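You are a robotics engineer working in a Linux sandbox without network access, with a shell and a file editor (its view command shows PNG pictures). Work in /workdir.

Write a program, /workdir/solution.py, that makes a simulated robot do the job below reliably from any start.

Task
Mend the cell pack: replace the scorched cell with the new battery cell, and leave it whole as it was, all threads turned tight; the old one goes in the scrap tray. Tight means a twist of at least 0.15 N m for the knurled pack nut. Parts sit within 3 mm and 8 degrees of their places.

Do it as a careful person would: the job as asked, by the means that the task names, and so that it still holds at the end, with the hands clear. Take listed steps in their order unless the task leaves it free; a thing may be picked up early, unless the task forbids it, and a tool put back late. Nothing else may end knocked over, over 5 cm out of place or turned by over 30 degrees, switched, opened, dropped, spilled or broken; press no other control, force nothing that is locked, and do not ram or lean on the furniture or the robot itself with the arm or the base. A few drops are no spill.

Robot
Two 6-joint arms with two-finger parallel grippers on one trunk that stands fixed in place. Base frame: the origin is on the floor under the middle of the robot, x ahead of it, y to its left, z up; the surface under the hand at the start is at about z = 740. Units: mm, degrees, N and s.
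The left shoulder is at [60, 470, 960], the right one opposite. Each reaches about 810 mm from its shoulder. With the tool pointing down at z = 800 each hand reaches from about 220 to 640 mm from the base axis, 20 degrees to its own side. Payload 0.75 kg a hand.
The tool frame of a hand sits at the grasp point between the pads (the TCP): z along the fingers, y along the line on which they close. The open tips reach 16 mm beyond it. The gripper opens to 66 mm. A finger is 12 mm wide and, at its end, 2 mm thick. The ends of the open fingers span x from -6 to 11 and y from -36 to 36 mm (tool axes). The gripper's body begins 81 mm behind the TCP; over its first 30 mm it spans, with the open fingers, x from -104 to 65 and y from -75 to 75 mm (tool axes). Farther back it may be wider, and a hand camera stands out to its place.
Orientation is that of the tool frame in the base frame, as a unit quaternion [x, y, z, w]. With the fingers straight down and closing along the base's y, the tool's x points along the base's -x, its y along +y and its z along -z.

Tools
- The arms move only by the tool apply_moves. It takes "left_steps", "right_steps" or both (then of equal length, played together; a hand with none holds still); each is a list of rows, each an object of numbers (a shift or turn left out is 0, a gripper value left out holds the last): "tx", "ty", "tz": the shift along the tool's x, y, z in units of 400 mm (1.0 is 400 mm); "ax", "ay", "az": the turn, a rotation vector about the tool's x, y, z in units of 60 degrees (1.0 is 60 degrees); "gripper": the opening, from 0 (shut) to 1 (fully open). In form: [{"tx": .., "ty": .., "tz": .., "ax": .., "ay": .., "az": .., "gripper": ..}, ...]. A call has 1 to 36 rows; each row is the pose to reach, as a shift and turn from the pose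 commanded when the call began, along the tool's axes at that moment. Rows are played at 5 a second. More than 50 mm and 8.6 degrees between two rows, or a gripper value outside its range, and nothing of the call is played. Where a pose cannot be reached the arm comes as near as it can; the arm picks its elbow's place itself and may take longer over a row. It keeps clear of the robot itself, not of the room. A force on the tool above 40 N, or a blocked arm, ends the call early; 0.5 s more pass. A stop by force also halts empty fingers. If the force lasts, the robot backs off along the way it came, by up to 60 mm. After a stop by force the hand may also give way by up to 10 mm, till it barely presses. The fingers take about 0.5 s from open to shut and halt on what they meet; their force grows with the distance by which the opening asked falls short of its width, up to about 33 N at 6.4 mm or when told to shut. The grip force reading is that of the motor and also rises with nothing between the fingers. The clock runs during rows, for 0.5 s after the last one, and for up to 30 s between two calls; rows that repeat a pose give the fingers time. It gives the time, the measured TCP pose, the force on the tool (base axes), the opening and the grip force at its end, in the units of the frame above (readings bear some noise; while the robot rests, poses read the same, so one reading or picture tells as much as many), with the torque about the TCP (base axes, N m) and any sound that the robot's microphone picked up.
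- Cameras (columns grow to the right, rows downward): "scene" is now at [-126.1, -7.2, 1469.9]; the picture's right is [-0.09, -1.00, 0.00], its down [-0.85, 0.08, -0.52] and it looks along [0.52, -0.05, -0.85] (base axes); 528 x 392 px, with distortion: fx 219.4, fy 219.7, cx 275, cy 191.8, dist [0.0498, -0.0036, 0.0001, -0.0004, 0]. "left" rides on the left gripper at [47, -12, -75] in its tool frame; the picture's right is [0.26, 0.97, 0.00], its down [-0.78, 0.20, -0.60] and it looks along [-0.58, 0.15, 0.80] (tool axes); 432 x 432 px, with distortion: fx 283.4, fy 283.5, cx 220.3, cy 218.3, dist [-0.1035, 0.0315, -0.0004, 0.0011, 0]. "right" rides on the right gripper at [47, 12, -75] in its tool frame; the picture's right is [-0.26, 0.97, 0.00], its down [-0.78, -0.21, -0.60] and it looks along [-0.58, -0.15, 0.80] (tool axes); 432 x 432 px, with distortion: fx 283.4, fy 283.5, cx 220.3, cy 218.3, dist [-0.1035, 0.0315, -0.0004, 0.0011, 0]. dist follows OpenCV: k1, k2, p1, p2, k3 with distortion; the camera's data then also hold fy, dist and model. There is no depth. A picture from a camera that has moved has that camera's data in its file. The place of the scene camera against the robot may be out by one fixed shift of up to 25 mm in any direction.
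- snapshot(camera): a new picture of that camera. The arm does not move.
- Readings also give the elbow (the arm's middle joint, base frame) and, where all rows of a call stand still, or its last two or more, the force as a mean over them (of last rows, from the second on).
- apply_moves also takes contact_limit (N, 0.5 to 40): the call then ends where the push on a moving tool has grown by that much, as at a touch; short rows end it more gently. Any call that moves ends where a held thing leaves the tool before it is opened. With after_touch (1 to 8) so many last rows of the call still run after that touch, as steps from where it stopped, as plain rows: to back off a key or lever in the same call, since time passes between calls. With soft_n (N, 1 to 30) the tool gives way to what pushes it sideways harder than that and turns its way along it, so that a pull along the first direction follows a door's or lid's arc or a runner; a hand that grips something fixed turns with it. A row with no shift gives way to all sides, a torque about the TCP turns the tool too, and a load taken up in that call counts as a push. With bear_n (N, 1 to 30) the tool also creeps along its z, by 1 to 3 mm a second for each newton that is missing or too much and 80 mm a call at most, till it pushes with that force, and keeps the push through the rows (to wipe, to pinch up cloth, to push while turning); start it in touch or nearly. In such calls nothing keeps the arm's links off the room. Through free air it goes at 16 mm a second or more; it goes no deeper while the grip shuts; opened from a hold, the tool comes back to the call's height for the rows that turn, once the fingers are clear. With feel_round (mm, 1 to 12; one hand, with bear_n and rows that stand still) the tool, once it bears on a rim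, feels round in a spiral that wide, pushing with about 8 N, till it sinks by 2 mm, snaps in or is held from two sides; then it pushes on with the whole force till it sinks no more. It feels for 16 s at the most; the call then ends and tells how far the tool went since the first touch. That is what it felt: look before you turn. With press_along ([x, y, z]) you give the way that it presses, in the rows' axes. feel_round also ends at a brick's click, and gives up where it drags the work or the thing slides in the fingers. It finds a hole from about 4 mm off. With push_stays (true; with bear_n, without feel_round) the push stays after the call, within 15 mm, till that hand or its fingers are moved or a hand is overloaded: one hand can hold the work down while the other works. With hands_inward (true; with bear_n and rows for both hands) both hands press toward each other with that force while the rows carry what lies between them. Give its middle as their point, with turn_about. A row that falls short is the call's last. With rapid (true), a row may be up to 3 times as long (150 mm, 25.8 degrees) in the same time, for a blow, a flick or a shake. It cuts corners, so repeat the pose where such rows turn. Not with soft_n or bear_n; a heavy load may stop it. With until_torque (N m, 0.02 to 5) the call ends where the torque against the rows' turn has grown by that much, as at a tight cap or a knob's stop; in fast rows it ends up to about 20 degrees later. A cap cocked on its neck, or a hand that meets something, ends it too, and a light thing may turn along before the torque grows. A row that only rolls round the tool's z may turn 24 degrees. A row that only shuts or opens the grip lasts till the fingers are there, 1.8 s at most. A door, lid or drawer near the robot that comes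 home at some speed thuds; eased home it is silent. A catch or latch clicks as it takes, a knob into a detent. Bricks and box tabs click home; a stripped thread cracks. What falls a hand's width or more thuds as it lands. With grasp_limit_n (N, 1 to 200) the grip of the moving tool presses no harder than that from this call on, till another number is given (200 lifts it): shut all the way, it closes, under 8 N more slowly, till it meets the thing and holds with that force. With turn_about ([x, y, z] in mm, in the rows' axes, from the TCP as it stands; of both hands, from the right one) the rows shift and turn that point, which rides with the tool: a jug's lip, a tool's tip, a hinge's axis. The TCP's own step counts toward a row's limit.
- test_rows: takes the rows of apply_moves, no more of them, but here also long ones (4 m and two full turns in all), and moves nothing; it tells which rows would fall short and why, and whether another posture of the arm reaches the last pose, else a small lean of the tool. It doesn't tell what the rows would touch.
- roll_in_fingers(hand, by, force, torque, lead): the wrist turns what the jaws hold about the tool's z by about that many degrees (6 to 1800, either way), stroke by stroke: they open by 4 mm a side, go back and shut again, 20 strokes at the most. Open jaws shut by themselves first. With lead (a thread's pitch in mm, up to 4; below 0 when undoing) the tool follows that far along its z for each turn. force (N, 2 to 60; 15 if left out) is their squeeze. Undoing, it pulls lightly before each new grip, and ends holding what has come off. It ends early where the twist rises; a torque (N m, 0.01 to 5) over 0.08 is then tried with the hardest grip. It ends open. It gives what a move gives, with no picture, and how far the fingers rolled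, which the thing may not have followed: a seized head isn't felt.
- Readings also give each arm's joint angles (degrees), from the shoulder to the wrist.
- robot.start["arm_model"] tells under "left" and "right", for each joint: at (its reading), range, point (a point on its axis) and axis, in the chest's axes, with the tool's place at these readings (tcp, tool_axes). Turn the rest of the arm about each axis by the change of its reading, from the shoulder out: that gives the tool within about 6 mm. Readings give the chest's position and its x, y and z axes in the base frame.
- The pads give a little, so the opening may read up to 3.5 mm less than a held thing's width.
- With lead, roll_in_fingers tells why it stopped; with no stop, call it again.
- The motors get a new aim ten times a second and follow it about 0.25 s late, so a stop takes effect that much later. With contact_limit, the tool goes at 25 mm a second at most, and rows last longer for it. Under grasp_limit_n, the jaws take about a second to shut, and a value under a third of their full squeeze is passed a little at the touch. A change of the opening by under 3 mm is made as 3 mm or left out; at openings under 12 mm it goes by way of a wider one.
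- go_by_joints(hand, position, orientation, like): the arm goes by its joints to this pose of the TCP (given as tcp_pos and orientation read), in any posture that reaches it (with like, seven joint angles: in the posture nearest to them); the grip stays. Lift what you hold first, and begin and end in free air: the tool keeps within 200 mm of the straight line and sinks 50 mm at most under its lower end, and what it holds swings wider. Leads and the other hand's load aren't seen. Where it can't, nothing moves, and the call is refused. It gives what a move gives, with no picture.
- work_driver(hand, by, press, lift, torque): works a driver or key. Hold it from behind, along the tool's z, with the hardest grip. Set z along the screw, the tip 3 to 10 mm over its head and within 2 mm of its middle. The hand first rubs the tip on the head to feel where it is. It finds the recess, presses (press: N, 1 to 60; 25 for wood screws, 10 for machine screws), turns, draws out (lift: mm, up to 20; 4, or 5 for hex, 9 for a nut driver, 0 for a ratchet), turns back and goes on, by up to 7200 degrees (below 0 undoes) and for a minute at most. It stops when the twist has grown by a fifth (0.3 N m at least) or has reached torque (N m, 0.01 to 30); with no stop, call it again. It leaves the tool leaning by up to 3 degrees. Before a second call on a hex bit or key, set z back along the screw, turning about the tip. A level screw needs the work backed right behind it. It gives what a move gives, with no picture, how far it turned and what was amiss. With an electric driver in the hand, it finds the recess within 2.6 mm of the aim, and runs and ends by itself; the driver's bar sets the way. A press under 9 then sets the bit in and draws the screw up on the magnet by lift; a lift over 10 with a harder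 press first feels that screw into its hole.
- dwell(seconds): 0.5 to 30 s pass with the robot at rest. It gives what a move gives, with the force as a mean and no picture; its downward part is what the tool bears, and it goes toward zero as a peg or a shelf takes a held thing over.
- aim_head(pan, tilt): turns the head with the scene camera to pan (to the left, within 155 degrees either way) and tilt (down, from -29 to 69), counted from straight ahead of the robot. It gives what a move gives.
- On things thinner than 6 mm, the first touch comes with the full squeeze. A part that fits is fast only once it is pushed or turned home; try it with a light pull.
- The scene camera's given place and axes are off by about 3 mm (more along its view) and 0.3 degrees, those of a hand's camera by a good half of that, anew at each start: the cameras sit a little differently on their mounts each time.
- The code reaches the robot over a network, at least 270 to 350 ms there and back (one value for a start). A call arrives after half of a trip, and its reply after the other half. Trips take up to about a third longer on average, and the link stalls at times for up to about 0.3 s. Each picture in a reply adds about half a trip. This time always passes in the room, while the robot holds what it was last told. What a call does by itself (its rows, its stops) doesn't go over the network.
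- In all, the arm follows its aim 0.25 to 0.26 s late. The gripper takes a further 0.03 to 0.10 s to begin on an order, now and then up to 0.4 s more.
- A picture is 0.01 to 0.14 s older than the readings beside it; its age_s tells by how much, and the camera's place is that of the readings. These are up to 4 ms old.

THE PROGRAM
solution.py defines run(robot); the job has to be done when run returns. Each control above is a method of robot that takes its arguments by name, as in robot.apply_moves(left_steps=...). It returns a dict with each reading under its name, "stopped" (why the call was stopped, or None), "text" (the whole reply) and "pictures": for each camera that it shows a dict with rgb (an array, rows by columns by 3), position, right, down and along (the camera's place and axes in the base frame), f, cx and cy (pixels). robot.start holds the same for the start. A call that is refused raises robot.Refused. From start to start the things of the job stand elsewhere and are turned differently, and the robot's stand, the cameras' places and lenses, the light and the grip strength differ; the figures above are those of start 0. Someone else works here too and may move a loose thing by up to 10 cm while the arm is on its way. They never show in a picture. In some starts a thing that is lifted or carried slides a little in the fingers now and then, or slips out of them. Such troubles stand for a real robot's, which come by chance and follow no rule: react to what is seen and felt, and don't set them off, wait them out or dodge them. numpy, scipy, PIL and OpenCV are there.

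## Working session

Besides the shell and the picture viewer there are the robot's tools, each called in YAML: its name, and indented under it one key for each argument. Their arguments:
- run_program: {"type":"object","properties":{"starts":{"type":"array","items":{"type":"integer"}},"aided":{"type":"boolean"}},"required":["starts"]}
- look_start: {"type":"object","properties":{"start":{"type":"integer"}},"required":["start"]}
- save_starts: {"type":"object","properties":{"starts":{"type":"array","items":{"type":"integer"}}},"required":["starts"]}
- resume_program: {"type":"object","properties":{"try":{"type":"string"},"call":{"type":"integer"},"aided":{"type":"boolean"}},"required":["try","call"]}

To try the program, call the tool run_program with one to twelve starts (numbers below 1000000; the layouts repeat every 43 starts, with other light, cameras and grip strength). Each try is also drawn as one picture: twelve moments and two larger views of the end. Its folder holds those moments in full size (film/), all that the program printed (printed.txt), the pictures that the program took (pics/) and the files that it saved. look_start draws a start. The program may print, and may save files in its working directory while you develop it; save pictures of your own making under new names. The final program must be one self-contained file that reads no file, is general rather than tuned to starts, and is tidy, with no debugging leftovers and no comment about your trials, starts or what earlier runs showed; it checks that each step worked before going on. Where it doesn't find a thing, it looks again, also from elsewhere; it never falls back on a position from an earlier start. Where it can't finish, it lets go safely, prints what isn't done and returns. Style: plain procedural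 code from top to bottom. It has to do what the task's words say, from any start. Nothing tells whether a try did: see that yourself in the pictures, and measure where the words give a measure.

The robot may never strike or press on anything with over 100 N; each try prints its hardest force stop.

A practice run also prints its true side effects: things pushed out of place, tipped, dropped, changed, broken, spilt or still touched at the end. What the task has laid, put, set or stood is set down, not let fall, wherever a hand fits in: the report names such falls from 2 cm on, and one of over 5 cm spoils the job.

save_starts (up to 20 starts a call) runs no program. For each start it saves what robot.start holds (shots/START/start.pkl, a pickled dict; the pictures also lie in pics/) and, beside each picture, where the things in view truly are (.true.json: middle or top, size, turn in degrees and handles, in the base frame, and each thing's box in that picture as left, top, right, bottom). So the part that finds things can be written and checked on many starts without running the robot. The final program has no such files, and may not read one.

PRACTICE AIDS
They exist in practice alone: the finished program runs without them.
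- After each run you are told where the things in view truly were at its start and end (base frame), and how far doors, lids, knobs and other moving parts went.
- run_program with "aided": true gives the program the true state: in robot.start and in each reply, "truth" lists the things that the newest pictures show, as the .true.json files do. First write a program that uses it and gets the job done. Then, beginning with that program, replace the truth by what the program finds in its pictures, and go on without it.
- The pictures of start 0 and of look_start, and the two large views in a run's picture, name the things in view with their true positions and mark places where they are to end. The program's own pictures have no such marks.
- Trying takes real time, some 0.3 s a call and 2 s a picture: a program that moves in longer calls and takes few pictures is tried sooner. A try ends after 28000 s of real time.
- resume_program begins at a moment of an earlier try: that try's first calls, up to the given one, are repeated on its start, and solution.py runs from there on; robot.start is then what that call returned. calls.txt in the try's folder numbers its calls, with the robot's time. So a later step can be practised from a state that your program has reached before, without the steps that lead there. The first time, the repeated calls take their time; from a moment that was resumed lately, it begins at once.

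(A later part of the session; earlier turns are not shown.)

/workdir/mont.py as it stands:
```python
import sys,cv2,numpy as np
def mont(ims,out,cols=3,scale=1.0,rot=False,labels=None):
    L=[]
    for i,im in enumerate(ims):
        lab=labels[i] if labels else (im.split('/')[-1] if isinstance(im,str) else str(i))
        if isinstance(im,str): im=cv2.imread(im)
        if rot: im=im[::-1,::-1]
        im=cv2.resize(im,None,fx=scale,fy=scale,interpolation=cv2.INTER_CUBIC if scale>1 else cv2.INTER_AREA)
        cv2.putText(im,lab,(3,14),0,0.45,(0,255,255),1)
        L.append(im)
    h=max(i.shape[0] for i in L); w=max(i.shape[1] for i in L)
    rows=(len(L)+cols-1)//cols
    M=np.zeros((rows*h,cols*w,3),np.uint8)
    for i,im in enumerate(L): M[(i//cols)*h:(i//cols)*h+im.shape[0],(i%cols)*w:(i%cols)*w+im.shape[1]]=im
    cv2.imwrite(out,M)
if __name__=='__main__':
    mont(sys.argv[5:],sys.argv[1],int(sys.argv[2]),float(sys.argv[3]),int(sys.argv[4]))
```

View /tmp/a.png

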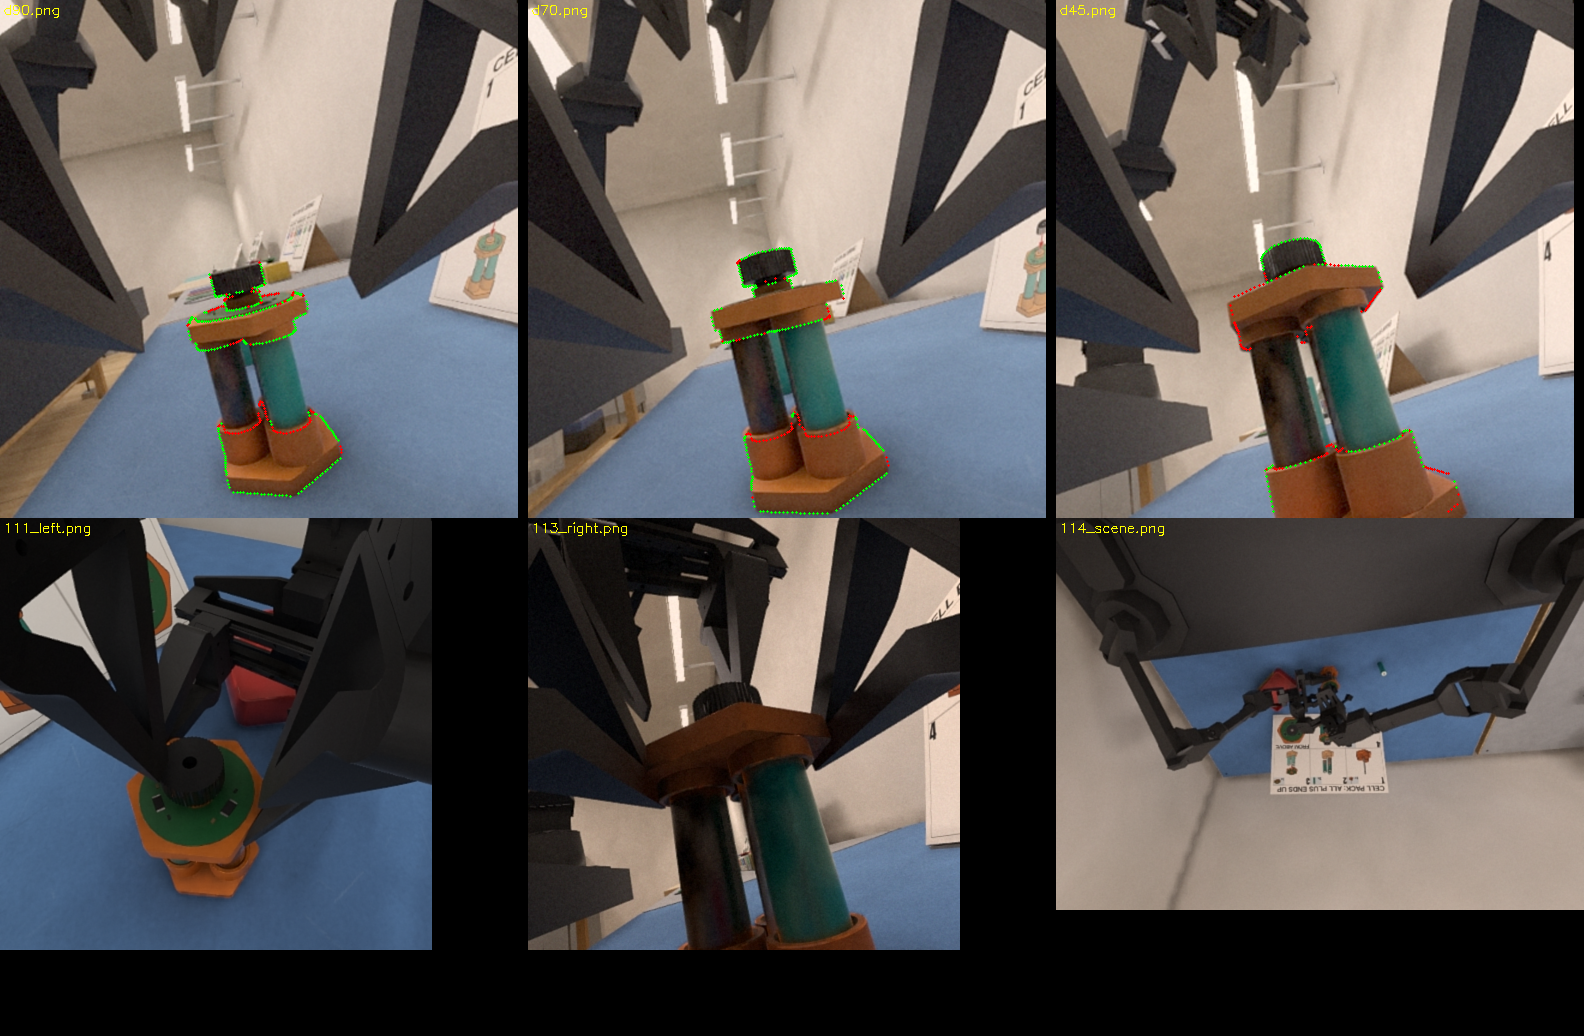

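```bash
cd /workdir && ls && ls runs && wc -l src/*.py dev.py solution.py && cat src/a_geom.py
```

```text
__pycache__
an1.py
an2.py
an3.py
an4.py
an5.py
an6.py
an7.py
dev.py
lib0.py
mont.py
ov.py
pics
runs
shots
solution.py
src
start0
vis0.py
x.py
002_start1
004_start0
005_start1
006_start1
007_start1
008_start1
009_start1
010_start1
011_start1
012_start1
013_start1
  134 src/a_geom.py
   56 src/b_vis.py
  184 src/c_model.py
  212 src/d_move.py
   31 dev.py
   21 solution.py
  638 total
"""Replace the scorched cell of the cell pack.

The hand cameras locate each part by fitting a solid model to its edges. Views of the
pack calibrate the arms, and every grasp and insertion is aimed from a fresh picture.
Poses are 4 x 4 matrices; units are mm, degrees, N and s.
"""
import cv2
import numpy as np
from scipy.optimize import least_squares
from scipy.spatial import ConvexHull
from scipy.spatial.transform import Rotation

HANDS = ("left", "right")
TABLE_Z = 740.0
FULL_OPEN = 66.0
TIP = 16.0                      # the fingertips' reach beyond the TCP
JOINTS = [0, 1, 3, 4, 5, 6]     # the six real joints among the seven readings
DOWN = np.diag([-1.0, 1.0, -1.0])

STATE = {}                      # the robot, its last reply and what is known of the scene
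ARMS = {}                       # for each hand: model, calibration and commanded pose

inv = np.linalg.inv
norm = np.linalg.norm


# ---------------------------------------------------------------- geometry

def frame(rotation=None, position=None):
    pose = np.eye(4)
    if rotation is not None:
        pose[:3, :3] = rotation
    if position is not None:
        pose[:3, 3] = position
    return pose


def shift(x=0.0, y=0.0, z=0.0):
    return frame(position=[x, y, z])


def turn(x=0.0, y=0.0, z=0.0):
    return frame(Rotation.from_rotvec([x, y, z], degrees=True).as_matrix())


def turn_of(pose):
    return Rotation.from_matrix(pose[:3, :3]).as_rotvec(degrees=True)


def carry(pose, points):
    return np.asarray(points, float) @ pose[:3, :3].T + pose[:3, 3]


def unit(v):
    return v / np.maximum(norm(v, axis=-1, keepdims=True), 1e-9)


def ramp(x, low, high):
    return np.clip((x - low) / (high - low), 0, 1)


def heading(v):
    return float(np.degrees(np.arctan2(v[1], v[0])))


def toward(angle):
    return np.array([np.cos(np.radians(angle)), np.sin(np.radians(angle))])


def wrap(angle, period=360.0):
    return (angle + period / 2) % period - period / 2


def lean_of(pose):
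    """The angle between a part's z axis and the vertical."""
    return float(np.degrees(np.arccos(np.clip(pose[2, 2], -1, 1))))


# ---------------------------------------------------------------- kinematics

def forward(hand, q):
    """The tool's pose at joint angles q, and its Jacobian."""
    model = ARMS[hand]["model"]
    pose = STATE["chest"]
    axes, points = [], []
    for angle, j in zip(q, JOINTS):
        axis, point = unit(np.array(model["axis"][j])), np.array(model["point"][j])
        axes.append(pose[:3, :3] @ axis)
        points.append(carry(pose, point))
        pose = pose @ shift(*point) @ turn(*axis * (angle - model["at"][j])) @ shift(*-point)
    pose = pose @ frame(Rotation.from_matrix(np.array(model["tool_axes"]).T).as_matrix(), model["tcp"])
    axes = np.array(axes)
    return pose, np.vstack([np.radians(np.cross(axes, pose[:3, 3] - points)).T, axes.T])


def pose_error(goal, pose):
    return np.r_[goal[:3, 3] - pose[:3, 3], turn_of(goal[:3, :3] @ pose[:3, :3].T)]


def shoulder(hand):
    return carry(STATE["chest"], ARMS[hand]["model"]["point"][1])


def wrist_of(pose):
    return carry(pose, [0, 0, -200])


def posture(hand, goal):
    """Rough joint angles for a pose, with the elbow up and the forearm rolled least."""
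    side = -1 if hand == "left" else 1
    out = wrist_of(goal) - shoulder(hand)
    rise = heading([norm(out[:2]), out[2]])
    bend = np.degrees(np.arccos(min(norm(out) / 606, 0.995)))
    local = (inv(turn(z=heading(out)) @ turn(y=bend - rise)) @ goal)[:3, :3] @ [[0, 0, -1], [0, 1, 0], [1, 0, 0]]
    roll, pitch, spin = Rotation.from_matrix(local).as_euler("XYX", degrees=True)
    if abs(roll) > 90:
        roll, pitch, spin = wrap(roll + 180), -pitch, wrap(spin + 180)
    return [side * heading(out), 78.7 - rise - bend, 11.3 + 2 * bend, side * roll, pitch, side * spin]


def inverse(hand, goal, q=None):
    """Joint angles for a pose, near q if that is given."""
    q = np.array(posture(hand, goal) if q is None else q, float)
    for _ in range(40):
        pose, jacobian = forward(hand, q)
        error = pose_error(goal, pose)
        if abs(error).max() < 1e-3:
            break
        step = np.linalg.solve(jacobian.T @ jacobian + 1e-4 * np.eye(6), jacobian.T @ error)
        q += step * min(1, 15 / max(abs(step).max(), 1e-9))
        q[2] = max(q[2], 14.0)
    return q
```

```bash
cd /workdir && cat src/b_vis.py src/c_model.py
```

```text
# ---------------------------------------------------------------- pictures

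BACK, OTHER, FINGER, ORANGE, GREEN, TEAL, BLACK, WHITE, RED, MAT = range(10)


def camera_pose(picture):
    axes = np.array([picture["right"], picture["down"], picture["along"]]).T
    return frame(Rotation.from_matrix(axes).as_matrix(), picture["position"])


def project(picture, points):
    """Pixels of points given in the camera's frame."""
    points = np.asarray(points, float)
    depth = np.maximum(points[..., 2], 1e-3)
    x, y = points[..., 0] / depth, points[..., 1] / depth
    k1, k2, p1, p2, k3 = picture.get("dist", np.zeros(5))
    r = np.minimum(x * x + y * y, 4)
    gain = 1 + k1 * r + k2 * r ** 2 + k3 * r ** 3
    u = x * gain + 2 * p1 * x * y + p2 * (r + 2 * x * x)
    v = y * gain + p1 * (r + 2 * y * y) + 2 * p2 * x * y
    return np.stack([picture["f"] * u + picture["cx"], picture["fy"] * v + picture["cy"]], -1)


def rays(picture, pixels):
    """Directions through pixels in the camera's frame, scaled to unit depth."""
    matrix = np.array([[picture["f"], 0, picture["cx"]], [0, picture["fy"], picture["cy"]], [0, 0, 1]])
    flat = cv2.undistortPoints(np.asarray(pixels, float).reshape(-1, 1, 2), matrix,
                               np.asarray(picture.get("dist", np.zeros(5)), float))[:, 0]
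    return np.c_[flat, np.ones(len(flat))]


def sample(image, pixels):
    """Interpolated values of a many-channel image at a 2-D array of pixels."""
    x, y = pixels[..., 0].astype(np.float32), pixels[..., 1].astype(np.float32)
    return np.dstack([cv2.remap(image[..., k:k + 4], x, y, cv2.INTER_LINEAR, borderMode=cv2.BORDER_REPLICATE)
                      for k in range(0, image.shape[2], 4)])


def classify(picture):
    """Add to a picture how much each pixel looks like each material."""
    picture = dict(picture)
    picture.setdefault("fy", picture["f"])
    image = picture["image"] = picture["rgb"].astype(np.float32)
    smooth = cv2.GaussianBlur(image, (0, 0), 0.7) + 6
    red, blue = np.log(smooth[..., 0] / smooth[..., 1]), np.log(smooth[..., 2] / smooth[..., 1])
    chroma = np.hypot(red, blue)
    like = picture["like"] = np.zeros(image.shape[:2] + (10,), np.float32)
    like[..., ORANGE] = ramp(red, 0.1, 0.4) * ramp(-blue, 0.15, 0.45)
    like[..., GREEN] = ramp(-red, 0.0, 0.3) * ramp(-blue, 0.1, 0.3)
    like[..., TEAL] = ramp(-red, 0.5, 0.9) * ramp(blue, -0.4, -0.25) * ramp(-blue, -0.2, -0.05)
    like[..., BLACK] = ramp(-chroma, -0.35, -0.15) * ramp(-smooth.max(-1), -110, -70)
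    like[..., WHITE] = ramp(-chroma, -0.4, -0.2) * ramp(smooth.min(-1), 90, 130)
    like[..., MAT] = ramp(blue - red, 0.25, 0.5) * ramp(blue, 0.05, 0.15)
    return picture


# ---------------------------------------------------------------- solid models

def cylinder(radius, z0, z1, side, top=None, at=(0.0, 0.0), hole=0.0):
    """An upright cylinder or tube with sample points along its rims."""
    points, tangents = [], []
    for r, z in [(radius, z0), (radius, z1)] + [(hole, z1)] * (hole > 0):
        a = np.linspace(0, 2 * np.pi, max(10, int(4 * r)), endpoint=False)
        points.append(np.c_[at[0] + r * np.cos(a), at[1] + r * np.sin(a), np.full(len(a), z)])
        tangents.append(np.c_[-np.sin(a), np.cos(a), 0 * a])
    return dict(radius=radius, z0=z0, z1=z1, at=np.array(at, float), hole=hole, side=side,
                top=side if top is None else top, points=np.vstack(points), tangents=np.vstack(tangents))


def block(lower, upper, material):
    """The convex solid between two polygons, with sample points along its edges."""
    edges = [(ring[k - 1], ring[k]) for ring in (lower, upper) for k in range(len(ring))]
    points, tangents = [], []
    for a, b in np.array(edges + list(zip(lower, upper)), float):
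        length = norm(b - a)
        steps = np.arange(2.0, length - 1.5, 1.75)[:, None]
        points.append(a + steps * (b - a) / length)
        tangents.append(0 * steps + (b - a) / length)
    planes = np.unique(ConvexHull(np.vstack([lower, upper])).equations.round(6), axis=0)
    return dict(planes=planes, side=material, points=np.vstack(points), tangents=np.vstack(tangents))


def hexagon(z0, z1):
    corners = [32.1 * toward(a) for a in range(30, 390, 60)]
    return block([[*c, z0] for c in corners], [[*c, z1] for c in corners], ORANGE)


CELL_R, CELL_H = 9.2, 65.0
CUPS = [15.4 * toward(a) for a in (0, 120, 240)]    # in the base's frame
FLOOR_Z, RIM_Z, ROD_Z = 8.0, 24.0, 93.0             # heights over the base's foot
TOP_Z, NUT_Z = 67.0, 87.0                           # where the feet of top and nut sit
NUT_R, NUT_H = 12.9, 14.0

BASE = [hexagon(1.0, FLOOR_Z + 0.5), cylinder(2.5, FLOOR_Z, ROD_Z, OTHER)]
BASE += [cylinder(12.3, FLOOR_Z, RIM_Z, ORANGE, at=c, hole=9.7) for c in CUPS]


def cell_model(material=TEAL, z=0.0, at=(0.0, 0.0)):
    return [cylinder(CELL_R, z, z + CELL_H - 0.5, material, at=at),
            cylinder(7.6, z + CELL_H - 0.5, z + CELL_H - 0.4, WHITE, at=at)]


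def top_model(z=0.0):
    return ([hexagon(z + 6, z + 14), cylinder(24.85, z + 14, z + 14.7, GREEN),
             cylinder(9.1, z + 14.7, z + 20, ORANGE)]
            + [cylinder(12.3, z, z + 6, ORANGE, at=c) for c in CUPS])


def nut_model(z=0.0):
    return [cylinder(NUT_R, z + 3, z + NUT_H, BLACK)]


FINGER_TIP = np.array([[-1.4, 0, TIP], [8.1, 0, TIP], [8.1, 3.3, TIP], [-1.4, 3.3, TIP]])
FINGER_ROOT = np.array([[-17.9, 4.5, -30], [17.7, 4.5, -30], [17.7, 21.9, -30], [-17.9, 21.9, -30]])


def finger_model(width):
    gap = np.array([0, width / 2, 0])
    root = FINGER_TIP + 1.6 * (FINGER_ROOT - FINGER_TIP)
    return [block((FINGER_TIP + gap) * [1, s, 1], (root + gap) * [1, s, 1], FINGER) for s in (-1, 1)]


# ---------------------------------------------------------------- model fitting

def cross_circle(origin, directions, radius):
    a, b = (directions ** 2).sum(1), directions @ origin
    root = np.sqrt(b * b - a * (origin @ origin - radius ** 2))
    return (-b - root) / a, (-b + root) / a


def cast(things, directions):
    """Distance and material where rays from the camera meet things: (solids, pose) pairs."""
    nearest, material = np.full(len(directions), np.inf), np.full(len(directions), BACK)
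    for solids, pose in things:
        origin, ray = inv(pose)[:3, 3], directions @ pose[:3, :3]
        for s in solids:
            with np.errstate(all="ignore"):
                if "planes" in s:
                    rate = ray @ s["planes"][:, :3].T
                    t = -(s["planes"] @ np.r_[origin, 1]) / rate
                    enter, leave = np.where(rate < 0, t, -np.inf).max(1), np.where(rate > 0, t, np.inf).min(1)
                    face = np.full(len(ray), s["side"])
                else:
                    ends = np.sort((np.array([s["z0"], s["z1"]]) - origin[2]) / ray[:, 2:], axis=1)
                    enter, leave = cross_circle(origin[:2] - s["at"], ray[:, :2], s["radius"])
                    enter, leave = np.maximum(enter, ends[:, 0]), np.minimum(leave, ends[:, 1])
                    if s["hole"]:
                        near, far = cross_circle(origin[:2] - s["at"], ray[:, :2], s["hole"])
                        enter = np.where((enter > near) & (enter < far), far, enter)
                    face = np.where(enter == ends[:, 0], s["top"], s["side"])
                hit = (enter < leave) & (enter < nearest) & (enter > 0)
            nearest[hit], material[hit] = enter[hit], face[hit]
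    return nearest, material


def edge_points(solids, eye):
    """Points and tangents on the solids' edges and on their outlines as seen from eye."""
    points, tangents = [s["points"] for s in solids], [s["tangents"] for s in solids]
    for s in solids:
        if "radius" in s:
            away = eye[:2] - s["at"]
            spread = np.degrees(np.arccos(min(1, s["radius"] / max(norm(away), 1e-6))))
            heights = np.arange(s["z0"] + 0.75, s["z1"] - 0.5, 1.5)
            for side in (-1, 1):
                foot = s["at"] + s["radius"] * toward(heading(away) + side * spread)
                points.append(np.c_[np.tile(foot, (len(heights), 1)), heights])
                tangents.append(np.tile([0.0, 0.0, 1.0], (len(heights), 1)))
    return np.vstack(points), np.vstack(tangents)


def visible_edges(picture, solids, pose, others):
    """The edge points that part two materials in the picture, with pixels, normals and materials."""
    points, tangents = edge_points(solids, inv(pose)[:3, 3])
    seen, along = carry(pose, points), tangents @ pose[:3, :3].T
    distance = norm(seen, axis=1)
    across = unit(np.cross(seen, along))
    margin = (2.2 * distance / picture["f"])[:, None]
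    probes = np.vstack([seen + k * across for k in (-0.03, 0.03, -margin, margin)])
    depth, material = (a.reshape(4, -1) for a in cast([(solids, pose)] + list(others), unit(probes)))
    pixels = project(picture, seen)
    way = unit(project(picture, seen + 0.1 * along) - pixels)
    normals = np.c_[-way[:, 1], way[:, 0]]
    normals *= np.sign(((project(picture, seen + 0.1 * across) - pixels) * normals).sum(1))[:, None]
    low, high = material[:2].min(0), material[:2].max(0)
    keep = (abs(depth[:2].min(0) - distance) < 2.5) & (material[:2] == material[2:]).all(0)
    keep &= (low != high) & (high > FINGER) & ~((low == FINGER) & (high == BLACK)) & (seen[:, 2] > 10)
    keep &= (pixels > 3).all(1) & (pixels < np.array(picture["rgb"].shape[1::-1]) - 4).all(1)
    return points[keep], pixels[keep], normals[keep], material[0, keep], material[1, keep]


def find_edges(picture, pixels, normals, before, after, reach):
    """Seek each edge along its normal; give its offset in pixels and how clear it is."""
    steps = np.arange(-reach - 3, reach + 4)
    like = sample(picture["like"], pixels[:, None] + steps[None, :, None] * normals[:, None])
    rows = np.arange(len(pixels))
    known = (before > FINGER).astype(int) + (after > FINGER)
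    level = (like[rows, :, before] - like[rows, :, after]) / known[:, None]
    fall = (level[:, :-6] + level[:, 1:-5] + level[:, 2:-4] - level[:, 4:-2] - level[:, 5:-1] - level[:, 6:]) / 3
    steps = steps[3:-3]
    best = (fall * (1 - 0.3 * (steps / reach) ** 2)).argmax(1)
    offset = steps[best].astype(float)
    fine = np.linspace(-2.25, 2.25, 10)
    for _ in range(2):
        colour = sample(picture["image"], pixels[:, None] + (offset[:, None] + fine)[..., None] * normals[:, None])
        change = (colour[:, 0] - colour[:, -1])[:, None]
        share = np.clip(((colour - colour[:, -1:]) * change).sum(-1) / ((change ** 2).sum(-1) + 1e-6), 0, 1)
        offset += np.clip(share.sum(1) / 2 - 2.5, -1, 1)
    return offset, ramp(fall[rows, best], 0.2, 0.5)


def fit(picture, solids, pose, others=(), spread=(50, 50, 50, 20, 20, 20), reaches=(16, 10, 6, 4, 3, 3),
        pivot=0.0):
    """Fit a model's pose in the camera's frame to the picture.

    spread is how far the pose may be off, in shifts and turns about the model's axes at
    the height pivot. Gives the pose, the share of edge points that agree, and their number.
    """
    start, change = pose @ shift(z=pivot), np.zeros(6)
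    prior = 1 / np.square(np.array(spread, float))

    def moved(d):
        return start @ shift(*d[:3]) @ turn(*d[3:]) @ shift(z=-pivot)

    for reach in reaches:
        points, pixels, normals, before, after = visible_edges(picture, solids, moved(change), others)
        if len(points) < 8:
            return pose, 0.0, 0
        offset, clear = find_edges(picture, pixels, normals, before, after, reach)
        found = pixels + offset[:, None] * normals
        for k in range(4):
            misses = np.array([((project(picture, carry(moved(change + d), points)) - found) * normals).sum(1)
                               for d in np.vstack([np.zeros(6), 0.01 * np.eye(6)])])
            miss, jacobian = misses[0], (misses[1:] - misses[0]).T / 0.01
            weight = clear / (1 + (miss * (2 + k) / reach) ** 2) * min(1, 9 / reach ** 2)
            change -= np.linalg.solve(jacobian.T @ (jacobian * weight[:, None]) + np.diag(prior),
                                      jacobian.T @ (miss * weight) + prior * change)
    good = (clear > 0.5) & (abs(miss) < 1)
    return moved(change), float(good.mean()), int(good.sum())
```

```bash
cd /workdir && cat src/d_move.py dev.py solution.py mont.py
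```

```text
# ---------------------------------------------------------------- moving

def call(name, **arguments):
    """Call the robot and keep its readings."""
    reply = getattr(STATE["robot"], name)(**arguments)
    if "left_tcp_pos" in reply:
        STATE["reply"] = reply
        for arm in ARMS.values():
            arm["seen"] = None
    return reply


def reading(hand, name):
    return STATE["reply"][hand + "_" + name]


def joints(hand):
    return np.array(reading(hand, "joint angles"))[JOINTS]


def read_pose(hand):
    """The tool's pose as the motors tell it; the camera's place tells it most finely."""
    arm = ARMS[hand]
    if arm["seen"] is not None:
        return arm["seen"]
    return frame(Rotation.from_quat(reading(hand, "orientation")).as_matrix(), reading(hand, "tcp_pos") + arm["bias"])


def tool(hand):
    """The tool's true pose."""
    return forward(hand, inverse(hand, read_pose(hand), joints(hand)) + ARMS[hand]["offsets"])[0]


def as_read(hand, pose):
    """What the motors tell when the tool truly has this pose."""
    q = inverse(hand, pose)
    return forward(hand, q - ARMS[hand]["offsets"])[0] @ inv(forward(hand, q)[0]) @ pose


def displaced(pose, change):
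    """A pose shifted and turned about its own origin, in the base's axes."""
    return frame(turn(*change[3:])[:3, :3] @ pose[:3, :3], pose[:3, 3] + change[:3])


def play(hand, aims, opening=None, **options):
    """Command a list of poses as the motors reckon them, and keep track of the last."""
    arm = ARMS[hand]
    rows = []
    for aim in aims:
        step = inv(arm["aim"]) @ aim
        values = np.r_[step[:3, 3] / 400, turn_of(step) / 60]
        rows.append(dict(zip(("tx", "ty", "tz", "ax", "ay", "az"), map(float, values))))
        if opening is not None:
            rows[-1]["gripper"] = float(np.clip(opening / FULL_OPEN, 0, 1))
    reply = call("apply_moves", **{hand + "_steps": rows}, **options)
    lead = np.zeros(6)
    if not reply["stopped"] and "out of reach" not in reply["text"] and "bear_n" not in options:
        lead = np.clip(pose_error(aims[-1], read_pose(hand)), [-6, -6, -16, -1.5, -1.5, -3], [6, 6, 18, 1.5, 1.5, 3])
    arm["aim"] = displaced(read_pose(hand), lead)
    return reply


def move(hand, goal, opening=None, step=30.0, **options):
    """Go in a straight line to a true pose, turning the way the wrist allows."""
    arm = ARMS[hand]
    rise = goal[2, 3] - tool(hand)[2, 3]
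    start, end = arm["aim"], shift(z=np.interp(rise, [-10, 0, 10], [-2, 3, 10])) @ as_read(hand, goal)
    q_start, q_end = inverse(hand, start, joints(hand)), inverse(hand, end)
    spin = (q_end - q_start) @ [1, 0, 0, 0, 0, -1] * (-1 if hand == "left" else 1)
    rest = turn_of(inv(turn(z=spin) @ start) @ end)
    count = int(max(norm(end[:3, 3] - start[:3, 3]) / step, (abs(spin) + norm(rest)) / 8)) + 1
    aims = [frame((turn(z=spin * t) @ start @ turn(*rest * t))[:3, :3], start[:3, 3] * (1 - t) + end[:3, 3] * t)
            for t in np.arange(1, count + 1) / count]
    for k in range(0, count, 20):
        reply = play(hand, aims[max(k - 1, 0):k + 20], opening, **options)
        if reply["stopped"] or "out of reach" in reply["text"]:
            return False
    return True


def nudge(hand, change, step=4.0, **options):
    """Shift and turn the commanded pose a little, in the base's axes."""
    count = int(max(norm(change[:3]) / step, norm(change[3:]) / 6)) + 1
    return play(hand, [displaced(ARMS[hand]["aim"], change * k / count) for k in range(1, count + 1)], **options)


def settle(hand, goal, near=1.0, height=1.5, tries=12):
    """Correct the soft joints' lag until the tool rests at the goal."""
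    for _ in range(tries):
        if near < 0.8 and ARMS[hand]["seen"] is None:
            snapshot(hand)
        error = pose_error(goal, tool(hand))
        trace("settle", error, reading(hand, "wrist_force"))
        if norm(error[:2]) < near and abs(error[2]) < height and abs(error[3:]).max() < 0.5 + near:
            return True
        error[3:] *= abs(error[3:]) > 0.35
        if nudge(hand, error * min(1, 40 / norm(error)), step=8)["stopped"]:
            break
    return False


def grip(hand, opening, force=200):
    """Set the fingers, and give the width at which they come to rest."""
    play(hand, [ARMS[hand]["aim"]] * 3, opening, grasp_limit_n=force)
    return reading(hand, "width")


def snapshot(hand):
    """A hand camera's picture; its place also refines the tool's pose."""
    arm = ARMS[hand]
    picture = call("snapshot", camera=hand)["pictures"][hand]
    arm["seen"] = camera_pose(picture) @ inv(MOUNTS[hand])
    arm["bias"] = 0.5 * arm["bias"] + 0.5 * (arm["seen"][:3, 3] - reading(hand, "tcp_pos"))
    return picture


def look(hand):
    """A classified hand picture with the camera's true pose and the fingers that hide part of it."""
    picture = classify(snapshot(hand))
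    mount = ARMS[hand]["mount"]
    picture["q"] = inverse(hand, read_pose(hand), joints(hand))
    picture["pose"] = tool(hand) @ mount
    picture["fingers"] = [(finger_model(reading(hand, "width")), inv(mount))]
    return picture


def upright(xy, z, facing, tilt=0.0):
    """The tool at a place, its camera looking toward a heading; tilt raises it from pointing down."""
    return frame((turn(z=facing) @ turn(y=-tilt))[:3, :3] @ DOWN, [xy[0], xy[1], z])


def swing(hand, goal):
    """Go by the joints to a true pose, which lets the wrist bend the other way."""
    aim = as_read(hand, goal)
    like = np.insert(inverse(hand, aim), 2, 0.0)
    call("go_by_joints", hand=hand, position=aim[:3, 3].tolist(),
         orientation=Rotation.from_matrix(aim[:3, :3]).as_quat().tolist(), like=like.tolist())
    ARMS[hand]["aim"] = aim


# ---------------------------------------------------------------- calibration

MOUNTS = {"left": shift(47, -12, -75) @ turn(-31.19, -23.95, 72.46),
          "right": shift(47, 12, -75) @ turn(-25.67, -33.37, 100.85)}


def calibrate_mount(hand, picture):
    """Find where the camera sits on the hand from the outline of the open fingers."""
    lines = [(FINGER_ROOT[0], FINGER_TIP[0], np.linspace(0.05, 0.96, 25)),
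             (FINGER_TIP[0], FINGER_TIP[1], np.linspace(0.15, 0.85, 10)),
             (FINGER_TIP[2], FINGER_ROOT[2], np.linspace(0.04, 0.7, 20))]
    points = np.array([a + (b - a) * t for a, b, steps in lines for t in steps]) + [0, reading(hand, "width") / 2, 0]
    ways = np.array([unit(b - a) for a, b, steps in lines for _ in steps])
    points, ways = np.vstack([points, points * [1, -1, 1]]), np.vstack([ways, ways * [-1, 1, -1]])

    def pixels_at(offset, where):
        return project(picture, carry(inv(shift(*offset) @ MOUNTS[hand]), where))

    offset = np.zeros(3)
    for reach in (25, 16, 10, 6, 3):
        pixels = pixels_at(offset, points)
        way = unit(pixels_at(offset, points + 0.1 * ways) - pixels)
        normals = np.c_[way[:, 1], -way[:, 0]]
        away, clear = find_edges(picture, pixels, normals, np.full(len(way), BLACK), np.full(len(way), BACK), reach)
        found = pixels + away[:, None] * normals
        result = least_squares(lambda x: np.r_[((pixels_at(x, points) - found) * normals).sum(1) * clear, x / 2],
                               offset, loss="cauchy", f_scale=reach / 4)
        offset = result.x
    share = np.mean((clear > 0.5) & (abs(result.fun[:-3]) < 1))
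    trace("mount", hand, offset, share)
    if share > 0.6:
        ARMS[hand]["mount"] = shift(*offset) @ MOUNTS[hand]
    return share > 0.6


def calibrate_arm(hand, views):
    """Find the joints' offsets that make views of the standing pack agree.

    views holds pairs of joint readings and the pack's pose in the camera's frame.
    Gives the pack's pose and the largest disagreement that is left.
    """
    arm = ARMS[hand]
    first = forward(hand, views[0][0] + arm["offsets"])[0] @ arm["mount"] @ views[0][1]

    def pack_at(x):
        return shift(*first[:2, 3] + x[9:11], TABLE_Z) @ turn(z=heading(first[:3, 0]) + x[11])

    def misses(x):
        mount = shift(*x[6:9]) @ arm["mount"]
        errors = [pose_error(forward(hand, q + x[:6])[0] @ mount @ seen @ shift(z=80), pack_at(x) @ shift(z=80))
                  for q, seen in views]
        return np.r_[np.ravel(errors) / 0.2, x / [0.4, 0.5, 0.5, 3, 3, 2, 0.3, 0.3, 0.3, 50, 50, 20]]

    result = least_squares(misses, np.r_[arm["offsets"], np.zeros(6)])
    worst = 0.2 * abs(result.fun[:-12]).max()
    trace("calibrate", hand, result.x, worst)
    if worst < 1.2:
        arm["offsets"], arm["mount"] = result.x[:6], shift(*result.x[6:9]) @ arm["mount"]
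    return pack_at(result.x), worst


def begin(robot):
    start = robot.start
    STATE.clear()
    STATE.update(robot=robot, reply=start, chest=shift(*start["chest position"]))
    for hand in HANDS:
        ARMS[hand] = dict(model=start["arm_model"][hand], offsets=np.zeros(6), mount=MOUNTS[hand],
                          bias=np.zeros(3), seen=None)
        ARMS[hand]["aim"] = read_pose(hand)
        calibrate_mount(hand, classify(start["pictures"][hand]))


import glob,pickle,json,sys,time
for _f in sorted(glob.glob('/workdir/src/[a-w]_*.py')): exec(compile(open(_f).read(),_f,'exec'))
from mont import mont
np.set_printoptions(precision=2,suppress=True,linewidth=200)
def rpose(r,h): return frame(Rotation.from_quat(r[h+'_orientation']).as_matrix(),r[h+'_tcp_pos'])
def draw(p,solids,M,others=(),sc=3,half=100):
    X,u,nn,a,b=visible_edges(p,solids,M,others)
    im=cv2.resize((255*(p['rgb'][:,:,::-1]/255.)**0.7).astype(np.uint8),None,fx=sc,fy=sc,interpolation=cv2.INTER_CUBIC)
    if len(X)==0: return cv2.resize(im,(int(2*half*sc),)*2)
    off,w=find_edges(p,u,nn,a,b,3)
    for a,ww,o in zip(u,w,off): cv2.circle(im,tuple(((a+.5)*sc).astype(int)),1,(0,255,0) if ww>.5 and abs(o)<1 else (0,0,255),-1)
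    c=((u.min(0)+u.max(0))/2*sc).astype(int); h=int(half*sc); c=np.clip(c,h,np.array(im.shape[1::-1])-h)
    return im[c[1]-h:c[1]+h,c[0]-h:c[0]+h]
def lastrun(k=-1): return sorted(glob.glob('/workdir/runs/*'))[k]
_TR=[None]
def trace(*a):
    if _TR[0] is None: _TR[0]=open('o.txt','w') if '/runs/' in __import__('os').getcwd() else sys.stdout
    print(STATE.get('reply',{}).get('time'),*[round(float(x),2) if isinstance(x,(float,np.floating)) else x for x in a],file=_TR[0],flush=True)
def extra(r): return [l for l in r['text'].split('\n') if not l.startswith(('left_','right_','chest','head','time','left joints allow','right joints allow'))]
def truth(name,r=None): return [(t['centre'],t['yaw'],t['tilt']) for t in (r or STATE['reply'])['truth'] if t['name']==name]
def checkpoint(name,**kw):
    pickle.dump((ARMS,{k:v for k,v in STATE.items() if k!='robot'},kw),open(name+'.pkl','wb')); trace('CHECKPOINT',name,_N[0])
def restore(robot,path):
    a,s,kw=pickle.load(open(path,'rb')); ARMS.update(a); STATE.update(s); STATE['robot']=robot; return kw
_N=[0]; _call=call
def call(name,**kw):
    _N[0]+=1; r=_call(name,**kw)
    if name!='snapshot' and (extra(r) or r['stopped']): trace('  #',_N[0],name,r['stopped'],extra(r))
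    return r
def dump(p,name): pickle.dump({k:v for k,v in p.items() if k not in('like','image')},open(name+'.pic','wb'))
def load(f): return classify(pickle.load(open(f,'rb')))
import sys; sys.path.insert(0,'/workdir')
exec(open('/workdir/dev.py').read())
def run(robot):
    k=restore(robot,'/workdir/runs/008_start1/atnut.pkl'); W,G=k['W'],k['G']; h='left'; o='right'
    PACK=BASE+top_model(TOP_Z)+nut_model(NUT_Z)+[s for k,c in enumerate(CUPS) for s in cell_model(OTHER,8,c)]
    move(h,shift(z=120)@G)
    a=heading(W[:3,0])-90; V=W; views=[]
    swing(o,upright(W[:2,3]-130*toward(a),920,a,70))
    for back,z,t in((90,850,55),(70,830,65),(45,820,80)):
        move(o,upright(V[:2,3]-back*toward(a),z,a,t)); p=look(o); dump(p,f'v{back}')
        M,q,n=fit(p,PACK,inv(p['pose'])@V,p['fingers'],reaches=(30,20,12,8,5,3,3),pivot=80); trace('fit',q,n,joints(o))
        views.append((p['q'],M)); V,_=calibrate_arm(o,views); cv2.imwrite(f'd{back}.png',draw(p,PACK,M,p['fingers'],1.2,216))
    a=heading(V[:3,0])-90
    H=upright(V[:2,3],817,a,80)@shift(-3,0,-11)
    settle(o,shift(*-45*toward(a))@H,1); settle(o,H,.6,.8); grip(o,0); p=look(o); trace(pose_error(H,tool(o)),reading(o,'width'),truth('cell pack base'))
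    move(h,shift(z=20)@G)
    p=look(h); M,q,n=fit(p,PACK,inv(p['pose'])@W,p['fingers'],pivot=80); A=p['pose']@M; trace(q,n,pose_error(A,W))
    G=upright(carry(A,[0,0,95]),843,-70); settle(h,G,.5,1)
    checkpoint('held',W=W,G=G)
    for s in(-1,1): trace(call('test_rows',left_steps=[dict(az=s*i/3) for i in range(1,9)])['text'])
    look(h); look(o); call('snapshot',camera='scene')
import sys,cv2,numpy as np
def mont(ims,out,cols=3,scale=1.0,rot=False,labels=None):
    L=[]
    for i,im in enumerate(ims):
        lab=labels[i] if labels else (im.split('/')[-1] if isinstance(im,str) else str(i))
        if isinstance(im,str): im=cv2.imread(im)
        if rot: im=im[::-1,::-1]
        im=cv2.resize(im,None,fx=scale,fy=scale,interpolation=cv2.INTER_CUBIC if scale>1 else cv2.INTER_AREA)
        cv2.putText(im,lab,(3,14),0,0.45,(0,255,255),1)
        L.append(im)
    h=max(i.shape[0] for i in L); w=max(i.shape[1] for i in L)
    rows=(len(L)+cols-1)//cols
    M=np.zeros((rows*h,cols*w,3),np.uint8)
    for i,im in enumerate(L): M[(i//cols)*h:(i//cols)*h+im.shape[0],(i%cols)*w:(i%cols)*w+im.shape[1]]=im
    cv2.imwrite(out,M)
if __name__=='__main__':
    mont(sys.argv[5:],sys.argv[1],int(sys.argv[2]),float(sys.argv[3]),int(sys.argv[4]))
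```

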